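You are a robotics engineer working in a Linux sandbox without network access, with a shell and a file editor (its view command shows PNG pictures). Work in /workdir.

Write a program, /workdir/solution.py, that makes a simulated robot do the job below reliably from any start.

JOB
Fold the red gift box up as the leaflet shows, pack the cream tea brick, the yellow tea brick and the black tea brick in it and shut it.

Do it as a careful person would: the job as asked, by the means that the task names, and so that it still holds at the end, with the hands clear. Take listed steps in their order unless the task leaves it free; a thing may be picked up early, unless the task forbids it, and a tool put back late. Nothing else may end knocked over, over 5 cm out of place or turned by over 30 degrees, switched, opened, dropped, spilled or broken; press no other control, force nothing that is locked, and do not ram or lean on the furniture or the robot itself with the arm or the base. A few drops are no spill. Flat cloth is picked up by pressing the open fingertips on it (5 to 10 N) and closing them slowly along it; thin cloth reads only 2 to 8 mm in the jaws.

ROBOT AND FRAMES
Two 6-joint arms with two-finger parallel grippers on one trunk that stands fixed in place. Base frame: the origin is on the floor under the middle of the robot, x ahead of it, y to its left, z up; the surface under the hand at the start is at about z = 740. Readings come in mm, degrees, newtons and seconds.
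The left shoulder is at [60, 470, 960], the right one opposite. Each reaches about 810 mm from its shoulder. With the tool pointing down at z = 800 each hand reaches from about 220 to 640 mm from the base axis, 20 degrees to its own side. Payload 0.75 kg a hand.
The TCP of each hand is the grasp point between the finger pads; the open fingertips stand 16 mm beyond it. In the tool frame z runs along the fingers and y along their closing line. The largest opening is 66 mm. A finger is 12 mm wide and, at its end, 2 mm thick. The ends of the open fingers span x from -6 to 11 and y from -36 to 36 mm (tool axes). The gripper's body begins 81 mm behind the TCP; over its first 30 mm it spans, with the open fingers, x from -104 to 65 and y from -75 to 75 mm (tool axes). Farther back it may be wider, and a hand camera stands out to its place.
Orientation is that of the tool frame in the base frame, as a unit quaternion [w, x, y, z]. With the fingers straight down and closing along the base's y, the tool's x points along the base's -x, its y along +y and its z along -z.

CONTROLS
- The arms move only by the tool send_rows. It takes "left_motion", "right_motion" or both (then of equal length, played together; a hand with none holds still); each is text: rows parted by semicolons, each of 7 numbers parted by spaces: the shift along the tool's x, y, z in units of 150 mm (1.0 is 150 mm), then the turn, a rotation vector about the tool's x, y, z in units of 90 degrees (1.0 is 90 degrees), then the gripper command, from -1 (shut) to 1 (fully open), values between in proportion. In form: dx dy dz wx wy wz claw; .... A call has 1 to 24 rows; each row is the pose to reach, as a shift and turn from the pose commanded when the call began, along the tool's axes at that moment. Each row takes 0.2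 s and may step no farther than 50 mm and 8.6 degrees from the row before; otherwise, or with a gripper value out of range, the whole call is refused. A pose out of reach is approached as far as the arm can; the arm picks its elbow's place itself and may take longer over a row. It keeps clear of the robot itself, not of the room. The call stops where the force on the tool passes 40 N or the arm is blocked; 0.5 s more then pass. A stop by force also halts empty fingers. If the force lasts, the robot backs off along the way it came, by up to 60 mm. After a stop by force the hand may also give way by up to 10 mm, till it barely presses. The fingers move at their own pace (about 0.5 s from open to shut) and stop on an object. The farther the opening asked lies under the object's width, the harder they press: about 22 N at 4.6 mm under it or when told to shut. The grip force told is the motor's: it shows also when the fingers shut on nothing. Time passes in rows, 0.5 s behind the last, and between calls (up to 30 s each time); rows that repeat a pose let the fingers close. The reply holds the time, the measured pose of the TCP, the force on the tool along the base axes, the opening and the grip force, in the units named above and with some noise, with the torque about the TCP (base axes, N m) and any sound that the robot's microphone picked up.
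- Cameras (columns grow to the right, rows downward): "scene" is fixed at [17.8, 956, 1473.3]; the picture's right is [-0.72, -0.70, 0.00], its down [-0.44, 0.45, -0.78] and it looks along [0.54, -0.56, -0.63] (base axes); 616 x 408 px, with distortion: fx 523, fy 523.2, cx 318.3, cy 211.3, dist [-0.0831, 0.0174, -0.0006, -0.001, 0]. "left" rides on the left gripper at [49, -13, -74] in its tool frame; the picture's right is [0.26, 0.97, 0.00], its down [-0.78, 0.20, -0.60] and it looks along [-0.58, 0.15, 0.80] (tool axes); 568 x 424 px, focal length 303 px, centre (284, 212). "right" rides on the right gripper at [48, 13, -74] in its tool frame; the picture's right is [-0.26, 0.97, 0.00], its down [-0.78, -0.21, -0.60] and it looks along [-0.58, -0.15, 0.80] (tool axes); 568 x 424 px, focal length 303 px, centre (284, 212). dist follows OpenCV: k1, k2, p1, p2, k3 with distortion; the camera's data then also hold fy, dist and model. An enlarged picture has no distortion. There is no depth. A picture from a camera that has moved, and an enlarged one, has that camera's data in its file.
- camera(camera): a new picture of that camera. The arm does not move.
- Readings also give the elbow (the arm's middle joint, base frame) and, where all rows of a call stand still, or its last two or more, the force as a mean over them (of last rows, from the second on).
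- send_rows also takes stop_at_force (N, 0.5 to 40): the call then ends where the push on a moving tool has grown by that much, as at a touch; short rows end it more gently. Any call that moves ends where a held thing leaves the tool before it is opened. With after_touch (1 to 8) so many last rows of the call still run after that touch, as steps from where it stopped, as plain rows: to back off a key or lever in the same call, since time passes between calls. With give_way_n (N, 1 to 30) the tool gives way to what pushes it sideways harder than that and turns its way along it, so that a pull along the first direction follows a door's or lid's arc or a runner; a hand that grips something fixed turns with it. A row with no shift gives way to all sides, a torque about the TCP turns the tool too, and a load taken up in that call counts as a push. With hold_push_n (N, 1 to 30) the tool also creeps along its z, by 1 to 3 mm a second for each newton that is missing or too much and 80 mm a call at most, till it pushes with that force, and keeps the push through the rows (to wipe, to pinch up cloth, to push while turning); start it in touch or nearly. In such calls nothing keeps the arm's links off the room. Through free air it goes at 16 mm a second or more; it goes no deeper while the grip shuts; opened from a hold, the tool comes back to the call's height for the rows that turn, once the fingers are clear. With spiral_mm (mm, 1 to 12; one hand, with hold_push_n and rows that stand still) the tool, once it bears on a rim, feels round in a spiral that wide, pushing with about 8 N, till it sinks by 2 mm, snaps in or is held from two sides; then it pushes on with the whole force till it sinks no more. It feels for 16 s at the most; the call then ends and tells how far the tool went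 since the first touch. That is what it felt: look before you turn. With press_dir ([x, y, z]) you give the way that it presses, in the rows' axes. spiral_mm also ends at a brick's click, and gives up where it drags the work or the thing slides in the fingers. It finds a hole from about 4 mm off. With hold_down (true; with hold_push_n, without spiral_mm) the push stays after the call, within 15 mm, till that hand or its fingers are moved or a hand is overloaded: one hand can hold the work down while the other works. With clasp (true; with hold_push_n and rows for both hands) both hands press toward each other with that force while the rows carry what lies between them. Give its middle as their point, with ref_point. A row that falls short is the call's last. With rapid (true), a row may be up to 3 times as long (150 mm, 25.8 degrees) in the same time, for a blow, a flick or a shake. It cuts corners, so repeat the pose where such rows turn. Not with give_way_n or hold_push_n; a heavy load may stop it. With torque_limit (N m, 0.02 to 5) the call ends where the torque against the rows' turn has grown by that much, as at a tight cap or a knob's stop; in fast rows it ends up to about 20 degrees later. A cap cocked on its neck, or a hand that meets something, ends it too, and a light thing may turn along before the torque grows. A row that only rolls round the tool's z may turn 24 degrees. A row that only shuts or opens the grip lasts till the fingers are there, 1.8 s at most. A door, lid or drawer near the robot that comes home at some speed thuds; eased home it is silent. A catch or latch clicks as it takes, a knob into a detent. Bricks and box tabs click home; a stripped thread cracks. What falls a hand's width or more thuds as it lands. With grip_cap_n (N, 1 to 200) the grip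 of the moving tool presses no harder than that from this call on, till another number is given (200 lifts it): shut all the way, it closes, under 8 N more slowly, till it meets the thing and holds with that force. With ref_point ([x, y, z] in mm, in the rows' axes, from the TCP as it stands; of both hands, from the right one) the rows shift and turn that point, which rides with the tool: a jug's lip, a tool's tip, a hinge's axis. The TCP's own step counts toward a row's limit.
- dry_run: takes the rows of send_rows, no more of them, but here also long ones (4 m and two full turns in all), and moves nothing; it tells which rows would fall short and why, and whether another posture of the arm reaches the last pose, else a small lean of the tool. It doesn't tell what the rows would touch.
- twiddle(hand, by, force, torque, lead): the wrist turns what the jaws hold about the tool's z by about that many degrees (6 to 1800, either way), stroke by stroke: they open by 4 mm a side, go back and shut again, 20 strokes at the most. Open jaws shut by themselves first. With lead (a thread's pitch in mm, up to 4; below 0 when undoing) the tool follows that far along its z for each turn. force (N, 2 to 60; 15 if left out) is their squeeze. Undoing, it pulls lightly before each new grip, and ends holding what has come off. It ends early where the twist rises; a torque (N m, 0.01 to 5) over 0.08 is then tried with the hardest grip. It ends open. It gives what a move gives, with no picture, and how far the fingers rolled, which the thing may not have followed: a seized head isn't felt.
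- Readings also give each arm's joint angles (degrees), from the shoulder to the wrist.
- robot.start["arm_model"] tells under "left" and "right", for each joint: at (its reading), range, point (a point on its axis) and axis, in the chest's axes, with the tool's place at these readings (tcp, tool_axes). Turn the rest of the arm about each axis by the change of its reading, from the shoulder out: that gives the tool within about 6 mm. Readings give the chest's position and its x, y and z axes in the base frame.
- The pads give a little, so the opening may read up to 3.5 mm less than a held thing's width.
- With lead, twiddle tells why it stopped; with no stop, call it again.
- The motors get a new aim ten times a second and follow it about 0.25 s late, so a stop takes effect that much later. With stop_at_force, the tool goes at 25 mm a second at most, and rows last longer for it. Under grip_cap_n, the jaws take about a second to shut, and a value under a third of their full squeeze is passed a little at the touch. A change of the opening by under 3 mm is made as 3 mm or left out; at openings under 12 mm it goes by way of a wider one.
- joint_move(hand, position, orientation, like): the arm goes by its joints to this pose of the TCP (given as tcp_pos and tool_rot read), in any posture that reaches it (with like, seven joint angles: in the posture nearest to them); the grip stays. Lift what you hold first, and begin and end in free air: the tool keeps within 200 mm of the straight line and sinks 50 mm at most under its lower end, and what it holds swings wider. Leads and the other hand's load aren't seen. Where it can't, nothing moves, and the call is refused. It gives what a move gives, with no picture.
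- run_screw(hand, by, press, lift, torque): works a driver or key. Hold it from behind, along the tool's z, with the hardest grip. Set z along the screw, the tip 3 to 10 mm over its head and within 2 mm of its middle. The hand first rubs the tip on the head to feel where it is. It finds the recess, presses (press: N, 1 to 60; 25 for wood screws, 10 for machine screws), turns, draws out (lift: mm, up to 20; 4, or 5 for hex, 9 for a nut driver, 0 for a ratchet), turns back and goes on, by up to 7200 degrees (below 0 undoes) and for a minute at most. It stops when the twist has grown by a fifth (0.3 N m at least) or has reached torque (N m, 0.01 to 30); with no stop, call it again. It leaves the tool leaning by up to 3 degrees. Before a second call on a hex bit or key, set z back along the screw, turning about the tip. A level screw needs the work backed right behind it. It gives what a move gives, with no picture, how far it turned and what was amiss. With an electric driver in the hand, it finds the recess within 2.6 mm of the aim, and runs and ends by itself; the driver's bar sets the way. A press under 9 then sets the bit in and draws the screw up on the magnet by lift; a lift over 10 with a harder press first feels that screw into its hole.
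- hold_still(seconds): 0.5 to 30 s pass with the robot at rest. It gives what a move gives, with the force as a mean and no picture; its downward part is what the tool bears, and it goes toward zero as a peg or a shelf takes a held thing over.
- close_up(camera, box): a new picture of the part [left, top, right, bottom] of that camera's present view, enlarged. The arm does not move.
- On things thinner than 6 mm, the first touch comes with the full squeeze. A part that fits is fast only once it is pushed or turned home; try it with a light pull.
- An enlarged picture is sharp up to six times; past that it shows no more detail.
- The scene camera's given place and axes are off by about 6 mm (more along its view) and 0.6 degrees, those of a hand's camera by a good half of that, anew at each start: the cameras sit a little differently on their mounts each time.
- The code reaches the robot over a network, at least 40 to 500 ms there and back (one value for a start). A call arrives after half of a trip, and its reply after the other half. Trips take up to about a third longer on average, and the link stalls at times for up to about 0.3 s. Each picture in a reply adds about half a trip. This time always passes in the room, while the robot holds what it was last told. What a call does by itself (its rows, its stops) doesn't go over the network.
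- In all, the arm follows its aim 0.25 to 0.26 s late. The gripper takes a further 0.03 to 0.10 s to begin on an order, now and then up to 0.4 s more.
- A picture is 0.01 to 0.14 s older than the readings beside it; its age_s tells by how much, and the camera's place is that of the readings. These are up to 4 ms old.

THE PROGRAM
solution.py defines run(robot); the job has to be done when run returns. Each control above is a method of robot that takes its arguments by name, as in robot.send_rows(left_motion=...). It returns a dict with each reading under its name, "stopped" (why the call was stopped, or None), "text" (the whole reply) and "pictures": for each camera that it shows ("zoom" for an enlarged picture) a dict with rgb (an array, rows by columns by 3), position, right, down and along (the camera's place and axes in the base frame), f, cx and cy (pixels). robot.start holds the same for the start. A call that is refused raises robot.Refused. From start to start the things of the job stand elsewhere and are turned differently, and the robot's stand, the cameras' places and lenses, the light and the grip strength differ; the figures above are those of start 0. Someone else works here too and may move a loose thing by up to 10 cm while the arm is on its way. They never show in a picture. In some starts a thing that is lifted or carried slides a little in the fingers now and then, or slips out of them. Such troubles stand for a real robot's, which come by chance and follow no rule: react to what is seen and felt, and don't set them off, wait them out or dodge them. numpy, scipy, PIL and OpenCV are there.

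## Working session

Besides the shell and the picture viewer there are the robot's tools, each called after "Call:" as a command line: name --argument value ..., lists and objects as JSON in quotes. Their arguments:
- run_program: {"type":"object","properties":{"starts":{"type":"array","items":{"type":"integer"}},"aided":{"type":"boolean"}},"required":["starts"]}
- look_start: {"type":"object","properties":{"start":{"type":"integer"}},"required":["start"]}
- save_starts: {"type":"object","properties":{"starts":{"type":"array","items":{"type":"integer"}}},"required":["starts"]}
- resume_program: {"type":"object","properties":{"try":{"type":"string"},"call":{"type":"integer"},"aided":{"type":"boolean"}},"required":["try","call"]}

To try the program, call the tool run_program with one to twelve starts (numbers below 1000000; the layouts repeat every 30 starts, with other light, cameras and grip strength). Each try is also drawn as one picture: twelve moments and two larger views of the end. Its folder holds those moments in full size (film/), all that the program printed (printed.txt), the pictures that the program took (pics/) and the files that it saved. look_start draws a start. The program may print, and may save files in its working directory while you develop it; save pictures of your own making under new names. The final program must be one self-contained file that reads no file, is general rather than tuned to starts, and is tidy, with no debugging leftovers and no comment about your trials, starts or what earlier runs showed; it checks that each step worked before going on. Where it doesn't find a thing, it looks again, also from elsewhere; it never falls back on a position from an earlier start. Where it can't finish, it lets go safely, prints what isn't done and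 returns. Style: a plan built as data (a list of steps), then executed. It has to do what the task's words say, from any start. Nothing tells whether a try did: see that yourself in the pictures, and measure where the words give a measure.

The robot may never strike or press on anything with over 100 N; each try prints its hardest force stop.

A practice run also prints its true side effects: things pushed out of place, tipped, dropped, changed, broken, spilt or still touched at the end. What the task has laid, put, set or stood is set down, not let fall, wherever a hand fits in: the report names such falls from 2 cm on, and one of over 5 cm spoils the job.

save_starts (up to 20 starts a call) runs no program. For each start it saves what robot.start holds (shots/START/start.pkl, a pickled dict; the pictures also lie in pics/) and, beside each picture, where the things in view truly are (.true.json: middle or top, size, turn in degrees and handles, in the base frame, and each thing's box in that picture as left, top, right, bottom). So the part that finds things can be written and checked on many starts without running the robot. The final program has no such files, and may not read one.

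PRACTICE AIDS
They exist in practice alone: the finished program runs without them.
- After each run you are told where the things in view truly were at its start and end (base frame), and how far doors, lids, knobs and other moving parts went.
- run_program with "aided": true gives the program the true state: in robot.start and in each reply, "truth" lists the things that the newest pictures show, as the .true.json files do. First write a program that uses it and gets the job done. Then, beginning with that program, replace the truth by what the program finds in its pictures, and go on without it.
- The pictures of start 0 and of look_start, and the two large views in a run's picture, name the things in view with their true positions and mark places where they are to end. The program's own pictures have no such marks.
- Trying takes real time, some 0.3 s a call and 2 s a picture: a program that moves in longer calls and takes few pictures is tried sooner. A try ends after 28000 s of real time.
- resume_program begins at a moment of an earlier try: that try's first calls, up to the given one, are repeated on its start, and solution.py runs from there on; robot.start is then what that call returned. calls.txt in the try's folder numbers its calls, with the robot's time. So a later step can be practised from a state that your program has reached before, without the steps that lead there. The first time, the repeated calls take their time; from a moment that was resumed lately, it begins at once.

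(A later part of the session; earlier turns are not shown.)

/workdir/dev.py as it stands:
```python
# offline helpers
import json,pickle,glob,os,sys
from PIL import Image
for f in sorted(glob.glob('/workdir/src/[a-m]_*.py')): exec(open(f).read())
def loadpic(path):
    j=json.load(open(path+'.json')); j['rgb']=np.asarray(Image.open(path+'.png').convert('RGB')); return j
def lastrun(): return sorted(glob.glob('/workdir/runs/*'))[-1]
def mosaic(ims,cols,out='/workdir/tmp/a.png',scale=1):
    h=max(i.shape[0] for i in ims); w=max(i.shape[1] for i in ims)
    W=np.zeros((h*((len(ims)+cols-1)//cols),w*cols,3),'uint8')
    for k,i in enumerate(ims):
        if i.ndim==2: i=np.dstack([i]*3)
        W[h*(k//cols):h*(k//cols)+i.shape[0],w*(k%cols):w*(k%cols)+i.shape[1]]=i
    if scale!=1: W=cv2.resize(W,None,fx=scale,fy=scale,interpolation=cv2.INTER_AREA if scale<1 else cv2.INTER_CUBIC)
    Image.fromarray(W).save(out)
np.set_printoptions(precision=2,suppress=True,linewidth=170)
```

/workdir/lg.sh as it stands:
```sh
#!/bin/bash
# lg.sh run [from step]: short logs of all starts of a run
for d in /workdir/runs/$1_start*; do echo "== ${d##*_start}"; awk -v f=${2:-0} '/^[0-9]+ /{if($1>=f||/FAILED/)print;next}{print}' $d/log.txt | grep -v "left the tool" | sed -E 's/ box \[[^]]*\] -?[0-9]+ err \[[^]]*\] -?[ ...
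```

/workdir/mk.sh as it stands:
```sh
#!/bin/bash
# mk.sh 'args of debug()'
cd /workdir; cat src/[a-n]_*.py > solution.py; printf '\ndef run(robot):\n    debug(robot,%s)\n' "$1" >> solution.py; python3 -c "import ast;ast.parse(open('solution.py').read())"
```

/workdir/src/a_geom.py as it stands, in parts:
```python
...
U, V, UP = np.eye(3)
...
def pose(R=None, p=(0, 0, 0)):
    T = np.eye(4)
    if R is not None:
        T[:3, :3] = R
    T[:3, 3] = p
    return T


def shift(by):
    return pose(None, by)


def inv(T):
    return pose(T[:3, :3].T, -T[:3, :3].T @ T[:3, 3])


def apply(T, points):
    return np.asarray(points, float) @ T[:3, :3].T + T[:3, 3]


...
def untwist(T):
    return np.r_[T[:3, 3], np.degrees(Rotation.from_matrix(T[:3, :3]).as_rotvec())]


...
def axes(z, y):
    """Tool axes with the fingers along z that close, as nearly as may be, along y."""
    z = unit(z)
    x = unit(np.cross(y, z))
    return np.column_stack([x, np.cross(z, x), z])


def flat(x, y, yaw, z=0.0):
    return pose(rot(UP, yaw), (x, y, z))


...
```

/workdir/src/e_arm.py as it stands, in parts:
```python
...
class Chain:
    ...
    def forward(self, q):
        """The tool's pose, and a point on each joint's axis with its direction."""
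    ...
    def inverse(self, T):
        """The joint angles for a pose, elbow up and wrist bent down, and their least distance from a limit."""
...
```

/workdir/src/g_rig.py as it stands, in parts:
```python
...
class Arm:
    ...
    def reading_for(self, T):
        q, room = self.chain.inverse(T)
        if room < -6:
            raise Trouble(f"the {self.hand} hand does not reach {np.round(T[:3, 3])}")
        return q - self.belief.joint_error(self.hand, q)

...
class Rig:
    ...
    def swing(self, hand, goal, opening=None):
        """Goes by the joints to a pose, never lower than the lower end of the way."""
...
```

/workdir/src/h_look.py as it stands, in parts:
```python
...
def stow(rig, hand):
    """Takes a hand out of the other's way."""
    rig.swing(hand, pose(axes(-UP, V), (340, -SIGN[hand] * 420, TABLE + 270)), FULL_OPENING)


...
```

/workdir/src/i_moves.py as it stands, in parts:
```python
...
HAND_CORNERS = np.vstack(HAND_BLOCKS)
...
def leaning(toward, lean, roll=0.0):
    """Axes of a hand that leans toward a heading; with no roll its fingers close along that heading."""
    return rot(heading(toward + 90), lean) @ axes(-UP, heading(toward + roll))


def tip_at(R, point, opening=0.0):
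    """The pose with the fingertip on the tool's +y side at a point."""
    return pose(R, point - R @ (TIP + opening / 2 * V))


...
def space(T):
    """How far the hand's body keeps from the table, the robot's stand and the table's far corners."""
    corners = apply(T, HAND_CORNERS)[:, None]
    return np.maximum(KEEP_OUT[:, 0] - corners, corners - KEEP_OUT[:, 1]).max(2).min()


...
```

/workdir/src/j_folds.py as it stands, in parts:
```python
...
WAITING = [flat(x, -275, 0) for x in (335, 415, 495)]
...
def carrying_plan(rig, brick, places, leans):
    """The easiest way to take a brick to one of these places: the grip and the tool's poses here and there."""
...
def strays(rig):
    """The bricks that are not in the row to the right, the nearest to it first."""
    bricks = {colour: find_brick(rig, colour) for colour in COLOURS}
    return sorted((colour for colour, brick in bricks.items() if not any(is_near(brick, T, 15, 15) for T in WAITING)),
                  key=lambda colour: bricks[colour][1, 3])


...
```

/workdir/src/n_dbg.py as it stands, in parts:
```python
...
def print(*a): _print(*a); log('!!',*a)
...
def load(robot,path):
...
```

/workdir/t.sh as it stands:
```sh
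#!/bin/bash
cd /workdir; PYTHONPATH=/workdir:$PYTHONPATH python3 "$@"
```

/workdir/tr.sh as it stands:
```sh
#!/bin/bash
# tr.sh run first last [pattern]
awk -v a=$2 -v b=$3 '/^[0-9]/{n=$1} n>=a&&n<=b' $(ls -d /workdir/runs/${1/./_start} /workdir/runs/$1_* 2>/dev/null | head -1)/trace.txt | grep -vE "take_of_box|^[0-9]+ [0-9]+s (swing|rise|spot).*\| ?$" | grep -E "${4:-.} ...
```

Call:
run_program --starts '[6,7,16,17,19,12]' --aided true

```text
start 6: the program ran to its end; ended at 1791 s after 948 calls; force stops 0; side effects: none; picture: runs/081_start6/film.png
truly, at the start (base frame, mm): red gift box middle [385.0, 167.0, 741.0], turned -95.0 degrees; tea brick middle [596.0, -43.0, 749.0], turned -177.0 degrees; red gift box inside top [387.0, 167.0, 743.0], turned -95.0 degrees; tea brick middle [402.0, -241.0, 749.0], turned -75.0 degrees; tea brick middle [617.0, -207.0, 749.0], turned -83.0 degrees; red gift box front wall middle [301.0, 174.0, 741.0], turned to -0.0 degrees (shut 90.0, open 0.0); red gift box wall top middle [276.0, 177.0, 741.0], turned to -0.0 degrees (shut 90.0, open 0.0); red gift box inner wall middle [250.0, 179.0, 741.0], turned to -0.0 degrees (shut 90.0, open 0.0); red gift box right front ear middle [287.0, 51.0, 741.0], turned to -0.0 degrees (shut 90.0, open 0.0); red gift box right side middle [374.0, 43.0, 741.0], turned to 0.0 degrees (shut 90.0, open 0.0); red gift box back wall middle [469.0, 159.0, 741.0], turned to -0.0 degrees (shut 90.0, open 0.0); red gift box left front ear middle [310.0, 298.0, 741.0], turned to -0.0 degrees (shut 90.0, open 0.0); red gift box left side middle [397.0, 290.0, 741.0], turned to 0.0 degrees (shut 90.0, open 0.0); red gift box right back ear middle [457.0, 36.0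, 741.0], turned to 0.0 degrees (shut 90.0, open 0.0); red gift box left back ear middle [480.0, 282.0, 741.0], turned to 0.0 degrees (shut 90.0, open 0.0); red gift box lid middle [548.0, 152.0, 741.0], turned to -0.0 degrees (shut 90.0, open 0.0)
truly, at the end (base frame, mm): red gift box middle [404.0, -76.0, 741.0], turned 1.0 degrees; red gift box wall top middle [405.0, -134.0, 787.0], turned to 88.7 degrees (shut 90.0, open 0.0); red gift box left lid wing middle [307.0, -73.0, 770.0], turned to 88.1 degrees (shut 90.0, open 0.0); red gift box left side middle [303.0, -77.0, 764.0], turned to 89.3 degrees (shut 90.0, open 0.0); red gift box lid flap middle [405.0, -126.0, 768.0], turned to 86.5 degrees (shut 90.0, open 0.0); red gift box front wall middle [405.0, -138.0, 764.0], turned to 89.3 degrees (shut 90.0, open 0.0); red gift box inner wall middle [405.0, -130.0, 765.0], turned to 90.4 degrees (shut 90.0, open 0.0); red gift box lid middle [404.0, -69.0, 786.0], turned to 93.0 degrees (shut 90.0, open 0.0); red gift box back wall middle [403.0, -13.0, 764.0], turned to 87.2 degrees (shut 90.0, open 0.0); red gift box right side middle [506.0, -74.0, 764.0], turned to 90.5 degrees (shut 90.0, open 0.0)
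truly, parts that move: red gift box front wall turns from 90 (shut) to 0 (open) degrees: -0 at the start, -0 to 90.6 on the way, 89.3 at the end; red gift box wall top turns from 90 (shut) to 0 (open) degrees: -0 at the start, -0 to 97.7 on the way, 88.7 at the end; red gift box inner wall turns from 90 (shut) to 0 (open) degrees: -0 at the start, -0 to 109.6 on the way, 90.4 at the end; red gift box right front ear turns from 90 (shut) to 0 (open) degrees: -0 at the start, -35.7 to 136.1 on the way, 89.6 at the end; red gift box right side turns from 90 (shut) to 0 (open) degrees: 0 at the start, -0.2 to 149.3 on the way, 90.5 at the end; red gift box back wall turns from 90 (shut) to 0 (open) degrees: -0 at the start, -1.8 to 91 on the way, 87.2 at the end; red gift box left front ear turns from 90 (shut) to 0 (open) degrees: -0 at the start, -46.9 to 137.4 on the way, 89.6 at the end; red gift box left side turns from 90 (shut) to 0 (open) degrees: 0 at the start, -0.7 to 151.9 on the way, 89.3 at the end
start the lid: the check shows it not done
pack the yellow brick: the right hand does not hold what it should (opening 0 mm)

start 7: the program ran to its end; ended at 2017 s after 853 calls; force stops 0; side effects: none; picture: runs/081_start7/film.png
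truly, at the start (base frame, mm): red gift box middle [448.0, 174.0, 741.0], turned 41.0 degrees; tea brick middle [308.0, -1.0, 749.0], turned 122.0 degrees; red gift box inside top [447.0, 175.0, 743.0], turned 41.0 degrees; tea brick middle [486.0, -309.0, 749.0], turned 35.0 degrees; tea brick middle [477.0, -77.0, 749.0], turned -100.0 degrees; red gift box left side middle [354.0, 92.0, 741.0], turned to 0.0 degrees (shut 90.0, open 0.0); red gift box left back ear middle [299.0, 155.0, 741.0], turned to 0.0 degrees (shut 90.0, open 0.0); red gift box back wall middle [392.0, 237.0, 741.0], turned to -0.0 degrees (shut 90.0, open 0.0); red gift box left front ear middle [411.0, 27.0, 741.0], turned to -0.0 degrees (shut 90.0, open 0.0); red gift box front wall middle [503.0, 110.0, 741.0], turned to -0.0 degrees (shut 90.0, open 0.0); red gift box wall top middle [520.0, 91.0, 741.0], turned to -0.0 degrees (shut 90.0, open 0.0); red gift box left lid wing middle [253.0, 224.0, 741.0], turned to 0.0 degrees (shut 90.0, open 0.0); red gift box lid middle [341.0, 297.0, 741.0], turned to -0.0 degrees (shut 90.0, open 0.0); red gift box inner wall middle [537.0, 71.0, 741.0], turned to -0.0 degrees (shut 90.0, open 0.0); red gift box right side middle [541.0, 255.0, 741.0], turned to 0.0 degrees (shut 90.0, open 0.0); red gift box right back ear middle [486.0, 318.0, 741.0], turned to 0.0 degrees (shut 90.0, open 0.0)
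truly, at the end (base frame, mm): red gift box middle [399.0, -72.0, 741.0], turned 0.0 degrees; red gift box wall top middle [399.0, -130.0, 786.0], turned to 91.6 degrees (shut 90.0, open 0.0); red gift box left lid wing middle [302.0, -68.0, 770.0], turned to 91.1 degrees (shut 90.0, open 0.0); red gift box left side middle [297.0, -72.0, 764.0], turned to 90.2 degrees (shut 90.0, open 0.0); red gift box lid flap middle [399.0, -122.0, 768.0], turned to 86.6 degrees (shut 90.0, open 0.0); red gift box front wall middle [399.0, -134.0, 764.0], turned to 89.3 degrees (shut 90.0, open 0.0); red gift box inner wall middle [399.0, -126.0, 764.0], turned to 87.5 degrees (shut 90.0, open 0.0); red gift box lid middle [399.0, -65.0, 786.0], turned to 92.9 degrees (shut 90.0, open 0.0); red gift box back wall middle [398.0, -9.0, 764.0], turned to 87.2 degrees (shut 90.0, open 0.0); red gift box right side middle [500.0, -71.0, 764.0], turned to 91.6 degrees (shut 90.0, open 0.0)
truly, parts that move: red gift box left side turns from 90 (shut) to 0 (open) degrees: 0 at the start, -1.2 to 153.3 on the way, 90.2 at the end; red gift box left back ear turns from 90 (shut) to 0 (open) degrees: 0 at the start, -52.4 to 172 on the way, 89.4 at the end; red gift box back wall turns from 90 (shut) to 0 (open) degrees: -0 at the start, -1.8 to 91 on the way, 87.2 at the end; red gift box left front ear turns from 90 (shut) to 0 (open) degrees: -0 at the start, -52.5 to 137.1 on the way, 89.6 at the end; red gift box front wall turns from 90 (shut) to 0 (open) degrees: -0 at the start, -0 to 90.6 on the way, 89.3 at the end; red gift box wall top turns from 90 (shut) to 0 (open) degrees: -0 at the start, -0 to 99 on the way, 91.6 at the end; red gift box left lid wing turns from 90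 (shut) to 0 (open) degrees: 0 at the start, 0 to 172 on the way, 91.1 at the end; red gift box lid turns from 90 (shut) to 0 (open) degrees: -0 at the start, -0 to 92.9 on the way, 92.9 at the end
lay the second brick aside: the right hand does not hold what it should (opening 0 mm)

start 16: the program ran to its end; ended at 137 s after 79 calls; force stops 0; side effects: none; picture: runs/081_start16/film.png
truly, at the start (base frame, mm): red gift box middle [312.0, 222.0, 741.0], turned -167.0 degrees; tea brick middle [357.0, -197.0, 749.0], turned -175.0 degrees; red gift box inside top [312.0, 221.0, 743.0], turned -167.0 degrees; tea brick middle [226.0, -208.0, 749.0], turned -130.0 degrees; tea brick middle [450.0, -139.0, 749.0], turned -119.0 degrees; red gift box back wall middle [330.0, 140.0, 741.0], turned to -0.0 degrees (shut 90.0, open 0.0); red gift box lid middle [348.0, 63.0, 741.0], turned to -0.0 degrees (shut 90.0, open 0.0); red gift box right back ear middle [209.0, 114.0, 741.0], turned to 0.0 degrees (shut 90.0, open 0.0); red gift box left back ear middle [451.0, 168.0, 741.0], turned to 0.0 degrees (shut 90.0, open 0.0); red gift box right lid wing middle [237.0, 35.0, 741.0], turned to 0.0 degrees (shut 90.0, open 0.0); red gift box left lid wing middle [459.0, 85.0, 741.0], turned to 0.0 degrees (shut 90.0, open 0.0); red gift box lid flap middle [364.0, -10.0, 741.0], turned to 0.0 degrees (shut 90.0, open 0.0); red gift box right side middle [191.0, 195.0, 741.0], turned to 0.0 degrees (shut 90.0, open 0.0); red gift box left side middle [433.0, 250.0, 741.0], turned to 0.0 degrees (shut 90.0, open 0.0); red gift box front wall middle [293.0, 305.0, 741.0], turned to -0.0 degrees (shut 90.0, open 0.0); red gift box wall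 top middle [287.0, 330.0, 741.0], turned to -0.0 degrees (shut 90.0, open 0.0)
truly, at the end (base frame, mm): red gift box middle [312.0, 222.0, 741.0], turned -167.0 degrees; tea brick middle [357.0, -197.0, 749.0], turned -175.0 degrees; red gift box inside top [312.0, 221.0, 743.0], turned -167.0 degrees; tea brick middle [226.0, -208.0, 749.0], turned -130.0 degrees; tea brick middle [450.0, -139.0, 749.0], turned -119.0 degrees; red gift box inner wall middle [282.0, 355.0, 741.0], turned to -0.0 degrees (shut 90.0, open 0.0); red gift box wall top middle [287.0, 330.0, 741.0], turned to -0.0 degrees (shut 90.0, open 0.0); red gift box left front ear middle [414.0, 334.0, 741.0], turned to -0.0 degrees (shut 90.0, open 0.0); red gift box front wall middle [293.0, 305.0, 741.0], turned to -0.0 degrees (shut 90.0, open 0.0); red gift box right lid wing middle [237.0, 35.0, 741.0], turned to 0.0 degrees (shut 90.0, open 0.0); red gift box lid flap middle [364.0, -10.0, 741.0], turned to 0.0 degrees (shut 90.0, open 0.0); red gift box left side middle [433.0, 250.0, 741.0], turned to 0.0 degrees (shut 90.0, open 0.0); red gift box lid middle [348.0, 63.0, 741.0], turned to -0.0 degrees (shut 90.0, open 0.0); red gift box right back ear middle [209.0, 114.0, 741.0], turned to 0.0 degrees (shut 90.0, open 0.0); leaflet middle [682.0, 468.0, 873.0], turned -84.0 degrees; red gift box right side middle [191.0, 195.0, 741.0], turned to 0.0 degrees (shut 90.0, open 0.0)
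truly, parts that move: red gift box back wall turns from 90 (shut) to 0 (open) degrees: -0 at the start, -0 to -0 on the way, -0 at the end; red gift box lid turns from 90 (shut) to 0 (open) degrees: -0 at the start, -0 to -0 on the way, -0 at the end; red gift box right back ear turns from 90 (shut) to 0 (open) degrees: 0 at the start, 0 to 0 on the way, 0 at the end; red gift box left back ear turns from 90 (shut) to 0 (open) degrees: 0 at the start, 0 to 0 on the way, 0 at the end; red gift box right lid wing turns from 90 (shut) to 0 (open) degrees: 0 at the start, 0 to 0 on the way, 0 at the end; red gift box left lid wing turns from 90 (shut) to 0 (open) degrees: 0 at the start, 0 to 0 on the way, 0 at the end; red gift box lid flap turns from 90 (shut) to 0 (open) degrees: 0 at the start, 0 to 0 on the way, 0 at the end; red gift box right side turns from 90 (shut) to 0 (open) degrees: 0 at the start, 0 to 0 on the way, 0 at the end
lay the first brick aside: a hand fell short of its pose
lay the first brick aside: a hand fell short of its pose
lay the first brick aside: a hand fell short of its pose

start 17: the program ran to its end; ended at 136 s after 85 calls; force stops 0; side effects: none; picture: runs/081_start17/film.png
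truly, at the start (base frame, mm): red gift box middle [406.0, 301.0, 741.0], turned -121.0 degrees; tea brick middle [254.0, -66.0, 749.0], turned -157.0 degrees; red gift box inside top [407.0, 300.0, 743.0], turned -121.0 degrees; tea brick middle [465.0, -62.0, 749.0], turned 56.0 degrees; tea brick middle [318.0, 75.0, 749.0], turned 172.0 degrees; red gift box front wall middle [334.0, 345.0, 741.0], turned to -0.0 degrees (shut 90.0, open 0.0); red gift box wall top middle [312.0, 358.0, 741.0], turned to -0.0 degrees (shut 90.0, open 0.0); red gift box right side middle [341.0, 195.0, 741.0], turned to 0.0 degrees (shut 90.0, open 0.0); red gift box right front ear middle [267.0, 240.0, 741.0], turned to -0.0 degrees (shut 90.0, open 0.0); red gift box inner wall middle [290.0, 372.0, 741.0], turned to -0.0 degrees (shut 90.0, open 0.0); red gift box back wall middle [478.0, 257.0, 741.0], turned to -0.0 degrees (shut 90.0, open 0.0); red gift box right back ear middle [413.0, 152.0, 741.0], turned to 0.0 degrees (shut 90.0, open 0.0); red gift box left side middle [470.0, 407.0, 741.0], turned to 0.0 degrees (shut 90.0, open 0.0); red gift box left front ear middle [396.0, 452.0, 741.0], turned to -0.0 degrees (shut 90.0, open 0.0); red gift box left back ear middle [542.0, 364.0, 741.0], turned to 0.0 degrees (shut 90.0, open 0.0); red gift box lid middle [545.0, 216.0, 741.0], turned to -0.0 degrees (shut 90.0, open 0.0)
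truly, at the end (base frame, mm): red gift box middle [406.0, 301.0, 741.0], turned -121.0 degrees; tea brick middle [254.0, -66.0, 749.0], turned -157.0 degrees; red gift box inside top [407.0, 300.0, 743.0], turned -121.0 degrees; tea brick middle [465.0, -62.0, 749.0], turned 56.0 degrees; tea brick middle [318.0, 75.0, 749.0], turned 172.0 degrees; red gift box left front ear middle [396.0, 452.0, 741.0], turned to -0.0 degrees (shut 90.0, open 0.0); red gift box wall top middle [312.0, 358.0, 741.0], turned to -0.0 degrees (shut 90.0, open 0.0); red gift box inner wall middle [290.0, 372.0, 741.0], turned to -0.0 degrees (shut 90.0, open 0.0); red gift box front wall middle [334.0, 345.0, 741.0], turned to -0.0 degrees (shut 90.0, open 0.0); red gift box left side middle [470.0, 407.0, 741.0], turned to 0.0 degrees (shut 90.0, open 0.0); red gift box right front ear middle [267.0, 240.0, 741.0], turned to -0.0 degrees (shut 90.0, open 0.0); red gift box right back ear middle [413.0, 152.0, 741.0], turned to 0.0 degrees (shut 90.0, open 0.0); red gift box right side middle [341.0, 195.0, 741.0], turned to 0.0 degrees (shut 90.0, open 0.0); red gift box left back ear middle [542.0, 364.0, 741.0], turned to 0.0 degrees (shut 90.0, open 0.0); red gift box back wall middle [478.0, 257.0, 741.0], turned to -0.0 degrees (shut 90.0, open 0.0); red gift box right lid wing middle [488.0, 118.0, 741.0], turned to 0.0 degrees (shut 90.0, open 0.0)
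truly, parts that move: red gift box front wall turns from 90 (shut) to 0 (open) degrees: -0 at the start, -0 to -0 on the way, -0 at the end; red gift box wall top turns from 90 (shut) to 0 (open) degrees: -0 at the start, -0 to -0 on the way, -0 at the end; red gift box right side turns from 90 (shut) to 0 (open) degrees: 0 at the start, 0 to 0 on the way, 0 at the end; red gift box right front ear turns from 90 (shut) to 0 (open) degrees: -0 at the start, -0 to -0 on the way, -0 at the end; red gift box inner wall turns from 90 (shut) to 0 (open) degrees: -0 at the start, -0 to -0 on the way, -0 at the end; red gift box back wall turns from 90 (shut) to 0 (open) degrees: -0 at the start, -0 to -0 on the way, -0 at the end; red gift box right back ear turns from 90 (shut) to 0 (open) degrees: 0 at the start, 0 to 0 on the way, 0 at the end; red gift box left side turns from 90 (shut) to 0 (open) degrees: 0 at the start, 0 to 0 on the way, 0 at the end
lay the first brick aside: a hand fell short of its pose
lay the first brick aside: a hand fell short of its pose
lay the first brick aside: a hand fell short of its pose

start 19: the program ran to its end; ended at 1729 s after 889 calls; force stops 0; side effects: none; picture: runs/081_start19/film.png
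truly, at the start (base frame, mm): red gift box middle [427.0, 210.0, 741.0], turned 11.0 degrees; tea brick middle [281.0, 23.0, 749.0], turned 180.0 degrees; red gift box inside top [427.0, 212.0, 743.0], turned 11.0 degrees; tea brick middle [527.0, -58.0, 749.0], turned 179.0 degrees; tea brick middle [269.0, -119.0, 749.0], turned 175.0 degrees; red gift box back wall middle [411.0, 293.0, 741.0], turned to -0.0 degrees (shut 90.0, open 0.0); red gift box lid middle [396.0, 370.0, 741.0], turned to -0.0 degrees (shut 90.0, open 0.0); red gift box right lid wing middle [507.0, 395.0, 741.0], turned to 0.0 degrees (shut 90.0, open 0.0); red gift box right back ear middle [533.0, 316.0, 741.0], turned to 0.0 degrees (shut 90.0, open 0.0); red gift box lid flap middle [381.0, 443.0, 741.0], turned to 0.0 degrees (shut 90.0, open 0.0); red gift box right side middle [549.0, 234.0, 741.0], turned to 0.0 degrees (shut 90.0, open 0.0); red gift box left lid wing middle [284.0, 351.0, 741.0], turned to 0.0 degrees (shut 90.0, open 0.0); red gift box left back ear middle [290.0, 268.0, 741.0], turned to 0.0 degrees (shut 90.0, open 0.0); red gift box left side middle [305.0, 186.0, 741.0], turned to 0.0 degrees (shut 90.0, open 0.0); red gift box front wall middle [444.0, 127.0, 741.0], turned to -0.0 degrees (shut 90.0, open 0.0); red gift box right front ear middle [566.0, 149.0, 741.0], turned to -0.0 degrees (shut 90.0, open 0.0)
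truly, at the end (base frame, mm): red gift box middle [407.0, -73.0, 741.0], turned 1.0 degrees; red gift box wall top middle [408.0, -131.0, 787.0], turned to 89.7 degrees (shut 90.0, open 0.0); red gift box left lid wing middle [310.0, -69.0, 769.0], turned to 91.6 degrees (shut 90.0, open 0.0); red gift box left side middle [305.0, -74.0, 764.0], turned to 89.3 degrees (shut 90.0, open 0.0); red gift box front wall middle [408.0, -135.0, 764.0], turned to 89.3 degrees (shut 90.0, open 0.0); red gift box lid flap middle [408.0, -123.0, 766.0], turned to 85.7 degrees (shut 90.0, open 0.0); red gift box inner wall middle [408.0, -128.0, 764.0], turned to 89.4 degrees (shut 90.0, open 0.0); red gift box lid middle [407.0, -66.0, 785.0], turned to 93.9 degrees (shut 90.0, open 0.0); red gift box back wall middle [406.0, -10.0, 764.0], turned to 87.3 degrees (shut 90.0, open 0.0); red gift box right side middle [509.0, -72.0, 764.0], turned to 89.7 degrees (shut 90.0, open 0.0); leaflet middle [728.0, 492.0, 873.0], turned -92.0 degrees
truly, parts that move: red gift box back wall turns from 90 (shut) to 0 (open) degrees: -0 at the start, -1.6 to 91 on the way, 87.3 at the end; red gift box lid turns from 90 (shut) to 0 (open) degrees: -0 at the start, -0 to 93.9 on the way, 93.9 at the end; red gift box right lid wing turns from 90 (shut) to 0 (open) degrees: 0 at the start, 0 to 172 on the way, 88.5 at the end; red gift box right back ear turns from 90 (shut) to 0 (open) degrees: 0 at the start, -42.3 to 172 on the way, 89.4 at the end; red gift box lid flap turns from 90 (shut) to 0 (open) degrees: 0 at the start, 0 to 102.7 on the way, 85.7 at the end; red gift box right side turns from 90 (shut) to 0 (open) degrees: 0 at the start, -0.5 to 151.1 on the way, 89.7 at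 the end; red gift box left lid wing turns from 90 (shut) to 0 (open) degrees: 0 at the start, 0 to 172 on the way, 91.6 at the end; red gift box left back ear turns from 90 (shut) to 0 (open) degrees: 0 at the start, -44.5 to 172 on the way, 89.4 at the end
raise the back wall: the check shows it not done

start 12: the program ran to its end; ended at 1338 s after 749 calls; force stops 0; side effects: none; picture: runs/081_start12/film.png
truly, at the start (base frame, mm): red gift box middle [406.0, 112.0, 741.0], turned 31.0 degrees; tea brick middle [551.0, -61.0, 749.0], turned 58.0 degrees; red gift box inside top [405.0, 113.0, 743.0], turned 31.0 degrees; tea brick middle [279.0, -153.0, 749.0], turned 10.0 degrees; tea brick middle [368.0, -188.0, 749.0], turned 105.0 degrees; red gift box back wall middle [363.0, 185.0, 741.0], turned to -0.0 degrees (shut 90.0, open 0.0); red gift box left back ear middle [257.0, 121.0, 741.0], turned to 0.0 degrees (shut 90.0, open 0.0); red gift box left side middle [299.0, 49.0, 741.0], turned to 0.0 degrees (shut 90.0, open 0.0); red gift box lid middle [323.0, 253.0, 741.0], turned to -0.0 degrees (shut 90.0, open 0.0); red gift box left lid wing middle [224.0, 197.0, 741.0], turned to 0.0 degrees (shut 90.0, open 0.0); red gift box left front ear middle [343.0, -26.0, 741.0], turned to -0.0 degrees (shut 90.0, open 0.0); red gift box front wall middle [449.0, 39.0, 741.0], turned to -0.0 degrees (shut 90.0, open 0.0); red gift box lid flap middle [285.0, 317.0, 741.0], turned to 0.0 degrees (shut 90.0, open 0.0); red gift box right back ear middle [470.0, 247.0, 741.0], turned to 0.0 degrees (shut 90.0, open 0.0); red gift box right lid wing middle [419.0, 313.0, 741.0], turned to 0.0 degrees (shut 90.0, open 0.0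); red gift box wall top middle [462.0, 17.0, 741.0], turned to -0.0 degrees (shut 90.0, open 0.0)
truly, at the end (base frame, mm): red gift box middle [405.0, 43.0, 742.0], turned -1.0 degrees; tea brick middle [494.0, -271.0, 749.0], turned 1.0 degrees; red gift box inside top [405.0, 45.0, 743.0], turned -1.0 degrees; tea brick middle [415.0, -272.0, 749.0], turned 1.0 degrees; tea brick middle [336.0, -270.0, 749.0], turned -179.0 degrees; red gift box wall top middle [405.0, -16.0, 787.0], turned to 88.4 degrees (shut 90.0, open 0.0); red gift box front wall middle [404.0, -19.0, 764.0], turned to 89.4 degrees (shut 90.0, open 0.0); red gift box inner wall middle [405.0, -12.0, 765.0], turned to 90.6 degrees (shut 90.0, open 0.0); red gift box lid flap middle [407.0, 281.0, 742.0], turned to 0.2 degrees (shut 90.0, open 0.0); red gift box left side middle [304.0, 44.0, 764.0], turned to 91.2 degrees (shut 90.0, open 0.0); red gift box left back ear middle [330.0, 97.0, 763.0], turned to 100.6 degrees (shut 90.0, open 0.0); red gift box left lid wing middle [293.0, 210.0, 742.0], turned to 0.7 degrees (shut 90.0, open 0.0); red gift box lid middle [407.0, 206.0, 742.0], turned to -0.1 degrees (shut 90.0, open 0.0); red gift box right side middle [506.0, 42.0, 764.0], turned to 91.2 degrees (shut 90.0, open 0.0); red gift box right back ear middle [482.0, 96.0, 763.0], turned to 100.5 degrees (shut 90.0, open 0.0); red gift box right lid wing middle [520.0, 208.0, 742.0], turned to 0.3 degrees (shut 90.0, open 0.0)
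truly, parts that move: red gift box back wall turns from 90 (shut) to 0 (open) degrees: -0 at the start, -0.5 to 1.2 on the way, 0 at the end; red gift box left back ear turns from 90 (shut) to 0 (open) degrees: 0 at the start, -58.5 to 172 on the way, 100.6 at the end; red gift box left side turns from 90 (shut) to 0 (open) degrees: 0 at the start, -1.8 to 155.4 on the way, 91.2 at the end; red gift box lid turns from 90 (shut) to 0 (open) degrees: -0 at the start, -0.1 to 0.4 on the way, -0.1 at the end; red gift box left lid wing turns from 90 (shut) to 0 (open) degrees: 0 at the start, 0 to 0.7 on the way, 0.7 at the end; red gift box left front ear turns from 90 (shut) to 0 (open) degrees: -0 at the start, -58.6 to 136.8 on the way, 89.6 at the end; red gift box front wall turns from 90 (shut) to 0 (open) degrees: -0 at the start, -0 to 90.6 on the way, 89.4 at the end; red gift box lid flap turns from 90 (shut) to 0 (open) degrees: 0 at the start, 0 to 0.2 on the way, 0.2 at the end
lock the front wall: the check shows it not done
lock the front wall: the check shows it not done
lock the front wall: the check shows it not done
```

```bash
cd /workdir; for s in 16 17; do cat runs/081_start$s/log.txt | cut -c1-330 | head -6; ./tr.sh 081.$s 28 200 | head -14; done; grep -A12 "^16 " runs/081_start12/log.txt | cut -c1-220
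```

```text
0 find the blank [28 58s/41s] box [307. 222.] -167 err [-5.5 -0.5  0.2] -0.3 
   [55] travel<pick<move_brick ["right hand out of reach, approached as far as the arm can: row 3 (row 3: the arm would meet the robot's body; short by 10.0 mm and 0.0 degrees)"]
!! lay the first brick aside: a hand fell short of its pose
   [64] travel<pick<move_brick ["right hand out of reach, approached as far as the arm can: row 3 (row 3: the arm would meet the robot's body; short by 6.0 mm and 0.0 degrees)"]
!! lay the first brick aside: a hand fell short of its pose
   [73] travel<pick<move_brick ["right hand out of reach, approached as far as the arm can: row 3 (row 3: the arm would meet the robot's body; short by 9.0 mm and 0.0 degrees)"]
== 1 lay the first brick aside
   spot cream [ 352. -198.] err [-5. -1.] 0; black [ 445. -140.] err [-5. -1.] 0
   spot cream [ 352. -198.] err [-5. -1.] 0; black [ 446. -140.] err [-4.5 -1. ] 0
   spot black [ 446. -140.] err [-4.5 -1. ] 0
   spot cream [ 352. -198.] err [-5.  -1.5] 0
   spot black [ 445. -140.] err [-5.  -0.5] 0
   spot black [ 446. -140.] err [-4.5 -1.5] 0
   spot 
   spot yellow [ 221. -208.] err [-5.  0.] 0; cream [ 352. -198.] err [-5. -1.] 0
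55 travel r[180 400 63] lag[-2 0 -10] w66.0 | 
56 anchor l[-70 -190 255] lag[0 0 0] w66.0 | 
57 anchor r[180 401 63] lag[0 0 0] w66.0 | 
58 let_go r[180 401 63] lag[0 0 0] w66.0 | 
59 withdraw r[180 403 132] lag[-1 -2 1] w66.0 | 
0 find the blank [28 54s/38s] box [405. 299.] -122 err [-0.6 -2.2  0.1] -0.7 
   [49] pick<move_brick<lay_aside ["right hand out of reach, approached as far as the arm can: row 2 (row 2: the arm would meet the robot's body; short by 5.0 mm and 0.0 degrees)"]
!! lay the first brick aside: a hand fell short of its pose
   [64] pick<move_brick<lay_aside ["right hand out of reach, approached as far as the arm can: row 2 (row 2: the arm would meet the robot's body; short by 4.0 mm and 0.0 degrees)"]
!! lay the first brick aside: a hand fell short of its pose
   [79] pick<move_brick<lay_aside ["right hand out of reach, approached as far as the arm can: row 2 (row 2: the arm would meet the robot's body; short by 3.0 mm and 0.0 degrees)"]
== 1 lay the first brick aside
   spot cream [252. -65.] err [-1.5  1. ] -1; yellow [464. -63.] err [-1.5 -1. ] -1
   spot cream [252. -65.] err [-1.5  1. ] -1; yellow [464. -63.] err [-1. -1.] -1
   spot yellow [463. -62.] err [-2.  0.] -1
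   spot 
   spot yellow [463. -64.] err [-2. -2.] -1; black [317.  74.] err [-1. -1.] -1
46 travel r[389 61 54] lag[1 1 -1] w65.9 | 
   spot cream [252. -67.] err [-1.9 -0.8] -1
48 pick r[391 61 27] lag[0 1 -1] w54.0 | 
49 pick r[392 61 13] lag[0 1 -5] w54.0 | 
50 anchor l[-68 -122 258] lag[0 0 0] w65.9 | 
51 anchor r[392 62 12] lag[0 0 0] w54.0 | 
52 let_go r[392 61 12] lag[0 0 0] w65.9 | 
53 withdraw r[393 60 81] lag[-1 1 1] w65.9 | 
16 bend the inner wall [524 979s/894s] box [408.  26.] 0 err [ 1.3 -4.  -2.4] -0.6 top=54(53)
   [548] follow<roll_over<lock_front ['stopped in row 2 (right hand): the held thing left the tool; the commanded pose is now the measured one']
   [561] seat_tabs<lock_front ['heard: click, click']
!! lock the front wall: the check shows it not done
!! lock the front wall: the check shows it not done
!! lock the front wall: the check shows it not done
17 lock the front wall FAILED [749 1338s/1233s] box [407.  39.] -2 err [ 2.  -4.2 -2.3] -0.5 front=89(89) top=88(81) inner=91(33) rs=91(90) rfe=90(89) ls=91(92) lfe=90(89)
```

```bash
cd /workdir && ./lg.sh 081 16 | grep -v "^!! lay first\|out of reach\|^0 \|^1 lay" | awk '/^== /{s=$2} s==6||s==19||s==7' | cut -c1-130
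```

```text
== 19
16 bend inner wall [481 951s] top=54(53)
   [521] seat_tabs<lock_front ['heard: click, click']
17 lock front wall [535 1043s] front=89(89) top=87(53) inner=92(120) rs=89(89) rfe=90(87) ls=89(90) lfe=90(87)
18 start lid [583 1149s] top=87(42) inner=92(132) lid=5(4) rfe=90(87) lfe=90(87)
19 fold left wing up [614 1201s] front=89(92) top=87(41) inner=92(138) rfe=90(87) lfe=90(87) lw=94(93)
20 fold right wing up [644 1254s] front=89(92) top=87(42) inner=92(141) rfe=90(87) rw=90(90) lfe=90(87)
21 fold flap up [694 1348s] top=87(47) inner=92(141) flap=53(52) rfe=90(87)
!! raise back wall: check shows it not done
22 raise back wall [778 1533s] top=90(47) inner=90(140) back=40(40) lid=20(19) flap=50(51) rfe=90(87) lfe=90(87)
23 pack cream brick [795 1564s] top=90(47) inner=90(140) rfe=90(87) lfe=90(87)
24 pack yellow brick [811 1586s] top=90(47) inner=90(140) rfe=90(87) lfe=90(87)
25 pack black brick [827 1611s] top=90(47) inner=90(140) rfe=90(87) lfe=90(87)
26 check bricks [831 1619s] top=90(47) inner=90(140) rfe=90(87) lfe=90(87)
27 tuck lid in [873 1683s] top=90(47) inner=89(140) back=87(88) lid=90(90) flap=88(89) rfe=90(87) rbe=89(101) lfe=90(86) lbe=89(10
28 press lid flush [889 1729s] top=90(47) inner=89(140) lid=94(91) flap=86(89) rfe=90(87) rbe=89(101) lfe=90(86) lbe=89(101)
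== 6
16 bend inner wall [526 1030s] top=54(53)
   [567] seat_tabs<lock_front ['heard: click, click']
17 lock front wall [582 1120s] front=89(89) top=87(52) inner=92(124) rs=89(88) rfe=90(87) ls=89(90) lfe=90(87)
!! start lid: check shows it not done
18 start lid [666 1286s] front=89(92) top=87(42) inner=92(141) back=-2(-0) lid=6(5)
19 fold left wing up [695 1335s] front=89(92) top=87(41) inner=92(143) lw=90(89)
20 fold right wing up [724 1386s] front=89(92) top=87(42) inner=92(144) rw=90(89)
21 fold flap up [774 1478s] front=89(92) top=87(42) inner=92(145) flap=51(50)
22 raise back wall [800 1532s] top=88(44) inner=91(142) back=36(35) lid=18(19) rw=90(87)
23 pack cream brick [817 1561s] top=88(44) inner=91(142) rw=90(87)
!! pack yellow brick: right hand does not hold what it should (opening 0 mm)
24 pack yellow brick [870 1647s] top=88(44) inner=91(143) rw=90(87)
25 pack black brick [886 1668s] top=88(44) inner=91(143) rw=90(87)
26 check bricks [890 1676s] top=88(44) inner=91(143) rw=90(87)
27 tuck lid in [932 1736s] top=89(46) inner=90(142) back=87(87) lid=88(89) flap=90(89) rbe=89(101) lbe=89(101) lw=88(90)
28 press lid flush [948 1791s] top=89(47) inner=90(140) lid=93(91) flap=86(89) rbe=89(101) lbe=89(100)
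== 7
!! lay second brick aside: right hand does not hold what it should (opening 0 mm)
16 bend inner wall [502 1211s] top=53(52)
   [540] seat_tabs<lock_front ['heard: click, click']
17 lock front wall [556 1330s] front=89(89) top=89(51) inner=90(124) rs=91(91) rfe=90(87) ls=90(90) lfe=90(87)
18 start lid [605 1456s] top=89(42) inner=90(134) back=-2(-0) lid=5(4) rfe=90(87) lfe=90(87)
19 fold left wing up [635 1518s] top=89(41) inner=90(138) rfe=90(87) lfe=90(87) lw=93(92)
20 fold right wing up [665 1583s] front=89(93) top=89(41) inner=90(141) rfe=90(87) rw=96(96) lfe=90(87)
21 fold flap up [715 1701s] top=89(43) inner=90(141) flap=54(53) rfe=90(87) lfe=90(87)
22 raise back wall [741 1771s] top=92(43) inner=88(141) back=36(36) lid=18(19) rfe=90(87) lfe=90(87)
23 pack cream brick [758 1807s] top=92(43) inner=88(141) rfe=90(87) lfe=90(87)
24 pack yellow brick [774 1836s] top=92(43) inner=88(141) rfe=90(87) lfe=90(87)
25 pack black brick [790 1864s] top=92(43) inner=88(141) rfe=90(87) lfe=90(87)
26 check bricks [794 1873s] top=92(43) inner=88(141) rfe=90(87) lfe=90(87)
27 tuck lid in [837 1952s] top=92(43) inner=88(141) back=87(87) lid=87(87) flap=91(72) rs=92(88) rfe=90(87) rbe=89(102) lfe=90(87)
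28 press lid flush [853 2016s] top=92(46) inner=88(140) lid=93(91) flap=87(73) rfe=90(87) rbe=90(102) lfe=90(87) lbe=89(102) lw=91
```

```bash
cd /workdir && echo C; ./tr.sh 081.6 605 666 "start_crease|pinch|hold|read|release" | cut -c1-150; echo D; ./tr.sh 081.19 694 778 "raise_back|read|withdraw|look" | cut -c1-150; echo E; ./tr.sh 081.6 817 870 "carry|lower|spot |pick" | cut -c1-150; grep -A3 "^23" runs/081_start6/log.txt | cut -c1-200
```

```text
C
606 travel l[102 36 61] lag[0 -1 0] w25.9 | 
608 pinch_edge l[102 36 28] lag[0 -1 -1] w25.9 | 
609 pinch l[102 35 28] lag[0 0 -1] w1.8 | rs=89 y=-1 z=741
611 travel r[-45 129 15] lag[0 1 -0] w0.0 | 
613 hold r[-47 131 2] lag[2 -1 -1] w0.0 | y=0 z=742
614 start_crease l[103 44 41] lag[-2 -9 -13] w1.8 r[-46 131 2] lag[1 -1 -1] w0.0 | back=3 lid=10 x=504 y=1 z=763 yaw=91 tilt=13
615 start_crease l[103 36 28] lag[-1 -1 -1] w1.8 r[-46 131 2] lag[1 -1 -1] w0.0 | back=0 lid=0 x=507 z=742 yaw=90 tilt=0
616 withdraw r[-66 130 44] lag[0 0 2] w0.0 | lid=5 y=0
617 release l[102 36 27] lag[0 -1 0] w22.0 | 
618 withdraw l[101 27 66] lag[1 -1 1] w22.0 | 
   read_box llrr 1066/1118 
   read True 1.7s misfits []
   read_box llrr 1046/1091 
   read True 1.7s misfits []
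642 travel l[100 36 61] lag[1 -1 0] w25.9 | 
644 pinch_edge l[100 36 27] lag[1 -1 1] w25.9 | 
645 pinch l[101 36 26] lag[0 -1 1] w1.8 | y=1
647 travel r[-47 129 15] lag[2 1 0] w0.0 | 
649 hold r[-47 131 2] lag[2 -1 -1] w0.0 | lid=0
650 start_crease l[103 44 41] lag[-2 -9 -14] w1.8 r[-47 131 1] lag[2 -1 -0] w0.0 | lid=14 rs=90 x=504 y=2 z=766 yaw=91 tilt=13
651 start_crease l[102 35 27] lag[-1 0 0] w1.8 r[-47 131 2] lag[2 -1 -1] w0.0 | back=-2 lid=2 x=508 z=743 yaw=90 tilt=0
652 withdraw r[-66 129 45] lag[-1 1 1] w0.0 | lid=6 y=1 z=742
653 release l[101 34 27] lag[0 1 0] w22.0 | 
654 withdraw l[100 27 65] lag[1 0 1] w22.0 | 
   read_box llrr 1006/1052 
   read True 1.8s misfits []
D
   read_box llrr 763/806 
   read True 1.5s misfits []
   look r 77/81 [ 1.8 -1.1  0.2] d0.007
698 hold r[-18 -54 48] lag[0 1 -0] w0.0 | front=91 z=741
700 travel l[17 227 48] lag[3 -1 2] w65.4 r[-18 -54 48] lag[0 1 -0] w0.0 | top=87 inner=92
   look l 56/77 [0.6 0.8 0.3] d0.022
702 raise_back l[20 226 25] lag[0 0 -0] w65.4 r[-19 -53 48] lag[0 1 -0] w0.0 | 
703 raise_back l[19 186 24] lag[1 -1 0] w65.4 r[-19 -53 48] lag[0 1 -0] w0.0 | 
704 raise_back l[20 81 156] lag[ 0 70 -42] w65.7 r[-25 -56 34] lag[7 4 13] w0.0 | front=89 top=89 inner=90 back=2 lid=10 x=411 y=-140 z=769 yaw=0 tilt
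705 raise_back l[19 11 152] lag[ 1 140 -39] w63.3 r[-25 -57 34] lag[7 5 14] w0.0 | back=24 lid=16 flap=52 x=407 y=-175 z=759 yaw=-4 tilt=17
706 raise_back l[20 151 112] lag[0 -1 1] w63.0 r[-25 -58 33] lag[7 5 15] w0.0 | back=8 rbe=100 x=406 y=-177 z=741 yaw=-3 tilt=0
707 withdraw l[20 205 162] lag[0 1 2] w63.0 r[-26 -58 33] lag[7 5 15] w0.0 | lid=7
708 withdraw r[-18 -91 92] lag[0 0 1] w0.0 | 
   read_box llrr 582/624 
   read True 9.7s misfits []
   read_box llrr 682/741 
   read True 2.7s misfits []
   look r 30/32 [ 0.1 -0.5  0.1] d0.001
741 withdraw r[-105 -2 67] lag[2 2 2] w18.0 | 
   read_box llrr 818/874 
   read True 0.7s misfits []
   look r 74/79 [ 1.1 -2.1 -0.1] d0.007
756 hold r[-19 -54 48] lag[1 1 -0] w0.0 | front=91 x=407 y=-69
758 travel l[19 221 76] lag[1 1 -0] w66.0 r[-19 -53 47] lag[1 0 0] w0.0 | 
   look l 105/121 [-0.1 -1.2  0.3] d0.031
760 raise_back l[19 222 51] lag[1 0 -0] w66.0 r[-20 -53 47] lag[1 0 0] w0.0 | 
761 raise_back l[19 184 50] lag[1 -1 2] w66.0 r[-20 -53 47] lag[1 0 0] w0.0 | 
762 raise_back l[21 64 159] lag[-1 74 -32] w66.0 r[-20 -53 47] lag[1 0 0] w0.0 | lid=24
763 raise_back l[20 29 159] lag[0 110 -32] w66.0 r[-20 -53 47] lag[1 0 0] w0.0 | lid=32 y=-67
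764 raise_back l[20 137 126] lag[0 1 1] w66.0 r[-19 -53 47] lag[1 0 0] w0.0 | lid=21
765 withdraw l[20 193 175] lag[0 2 1] w66.0 r[-19 -53 47] lag[1 -1 0] w0.0 | back=42 flap=50
766 withdraw r[-18 -92 94] lag[0 0 -0] w0.0 | front=89 lid=20 y=-72 z=742
768 rise r[-17 -92 218] lag[-1 0 1] w0.0 | back=40
   read_box llrr 825/866 
   read True 3.0s misfits []
E
820 travel r[-76 -199 52] lag[0 1 -1] w65.9 | 
   spot yellow [ 330. -275.] err [-3.5  1. ] -1
822 pick r[-76 -199 26] lag[0 1 -2] w53.6 | 
823 pick r[-76 -199 8] lag[-1 1 -1] w53.6 | 
824 pick r[-77 -200 6] lag[0 2 1] w43.6 | 
825 carry r[-68 -170 63] lag[68 173 4] w19.4 | 
826 anchor l[-55 497 251] lag[0 0 -0] w65.5 | 
827 anchor r[-68 -170 63] lag[0 0 -0] w0.0 | 
828 carry r[-1 2 66] lag[1 1 1] w0.0 | 
   spot cream [351. -76.] err [-3.  0.] 0; black [ 490. -279.] err [-3.5  1. ] 0
   spot cream [351. -76.] err [-3.  0.] 0; black [ 490. -279.] err [-3.5  1. ] 0
   spot 
   spot yellow [ 329. -275.] err [-3.  1.] 0
857 travel r[-79 -196 53] lag[1 -1 0] w65.9 | 
   spot yellow [ 330. -274.] err [-2.5  1.5] 0
859 pick r[-78 -195 26] lag[1 -1 -0] w54.0 | 
860 pick r[-78 -196 8] lag[1 -1 -0] w54.0 | 
861 pick r[-78 -196 7] lag[1 -1 1] w43.6 | 
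862 carry r[-3 1 64] lag[3 2 3] w43.2 | 
   spot yellow [399. -75.] err [-3.   0.8] 0
865 carry r[-2 3 61] lag[2 0 3] w43.2 | 
866 lower r[-2 3 10] lag[2 0 1] w43.2 | 
   spot yellow [400. -73.] err [-3.3  0.7] 0; cream [346. -76.] err [-2.2  0.1] 0
23 pack the cream brick [817 1561s/1426s] box [403. -75.] 1 err [-2.3  0.9  1.3] 0.3 top=88(44) inner=91(142) rw=90(87)
   [825] carry<move_brick<pack ['stopped in row 5 (right hand): the held thing left the tool; the commanded pose is now the measured one']
!! pack the yellow brick: the right hand does not hold what it should (opening 0 mm)
24 pack the yellow brick [870 1647s/1482s] box [403. -76.] 1 err [-2.2  0.3  1.3] 0.2 top=88(44) inner=91(143) rw=90(87)
```

```bash
cd /workdir && cat > tmp/sp.py <<'E'
from dev import *
exec(open('/workdir/src/n_dbg.py').read())
import dev
for s in (16,17):
    d='/workdir/runs/081_start%d'%s
    f=sorted(glob.glob(d+'/ck_*.pkl'),key=lambda f:int(f.split('_')[-1][:-4]))[-1]
    rig,_=load(None,f); arm=rig.arms['right']
    c=strays(rig)[0] if len(rig.bricks)==3 else None
    brick={16:flat(221,-208,-130,rig.belief.table),17:flat(252,-66,-157,rig.belief.table)}[s]
    for turn in (0,180):
      g,here,there=carrying_plan(rig,brick@flat(0,0,turn),[shift(rig.belief.table*UP)@T@flat(0,0,t) for T in WAITING[1:] for t in(0,180)],(0,15,-15,28,-28,38))
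      up={16:55,17:5}[s]; T=shift(up*UP)@here; R=arm.chain.forward(arm.reading_for(T))[0]
      print(s,'z',T[:3,2],'x',T[:3,0],'space',space(T),space(R),space(here),R[:3,3]-T[:3,3],arm.reading_for(T))
    cs=apply(R,HAND_CORNERS); print(cs[np.argsort(cs[:,0])[:8]])
E
./t.sh tmp/sp.py | grep -v '^!!'
```

```text
16 z [ 0.  0. -1.] x [ 0.8 -0.6  0. ] space 46.5961157768414 49.00169488392288 10.174833209783856 [2.3 5.  0.9] [ 59.    9.9 128.8   0.2  39.9 -82.1]
16 z [ 0.  0. -1.] x [ 0.8 -0.6  0. ] space 46.5961157768414 49.00169488392285 10.174833209783856 [2.3 5.  0.9] [ 59.    9.9 128.8   0.2  39.9 -82.1]
[[  98.5 -138.9  970.2]
 [  99.2 -137.6  912.2]
 [ 130.  -100.   971.4]
 [ 130.6  -98.7  913.5]
 [ 136.2 -180.4 1034.7]
 [ 137.3 -178.   929.8]
 [ 144.5 -239.1  930.5]
 [ 144.8 -238.4  899.5]]
 [  99.2 -137.6  912.2]
 [ 130.  -100.   971.4]
 [ 130.6  -98.7  913.5]
 [ 136.2 -180.4 1034.7]
 [ 137.3 -178.   929.8]
 [ 144.5 -239.1  930.5]
 [ 144.8 -238.4  899.5]]
17 z [ 0.  0. -1.] x [ 0.4 -0.9  0. ] space 15.107634324698552 10.021590817751417 10.107634324698552 [-0.2  3.2 -2.8] [ 65.7  36.4  95.4  -1.8  47.4 -47.9]
17 z [ 0.  0. -1.] x [ 0.4 -0.9  0. ] space 15.107634324698552 10.021590817751417 10.107634324698552 [-0.2  3.2 -2.8] [ 65.7  36.4  95.4  -1.8  47.4 -47.9]
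[[164.4 -58.9 876. ]
 [165.2 -58.8 845. ]
 [167.2  51.8 914.4]
 [168.8  52.  856.4]
 [182.2  -1.2 979.7]
 [185.   -0.9 874.7]
 [192.4  -2.6 914.9]
 [193.9  -2.5 856.9]]
 [165.2 -58.8 845. ]
 [167.2  51.8 914.4]
 [168.8  52.  856.4]
 [182.2  -1.2 979.7]
 [185.   -0.9 874.7]
 [192.4  -2.6 914.9]
 [193.9  -2.5 856.9]]
```

```bash
cd /workdir && cat > src/m_exp.py <<'E'


def probe(rig):
    arm = rig.arms["right"]
    stow(rig, "left")
    rig.swing("right", pose(axes(-UP, V), (380, -200, 950)))
    out = []
    for y in (-300, -200, -60, 60):
        for x in (200, 240, 280):
            for roll in range(0, 360, 45):
                for lean in (0, 20):
                    R = leaning(0, lean, roll)
                    Ts = [tip_at(R, np.array([x, y, z])) for z in (960, 748)]
                    if min(arm.chain.inverse(T)[1] for T in Ts) < 2:
                        continue
                    rows = [np.r_[untwist(inv(arm.aim) @ T) / ([150] * 3 + [90] * 3), 1] for T in Ts]
                    r = rig.robot.r.dry_run(right_motion="; ".join(" ".join(f"{v:.6f}" for v in row) for row in rows))
                    out.append((x, y, roll, lean, Ts[1], r["text"]))
    pickle.dump(out, open("probe.pkl", "wb"))
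E
./mk.sh 'ck=("081.16",28),stop=1,after=probe'
```

```text
(no output)
```

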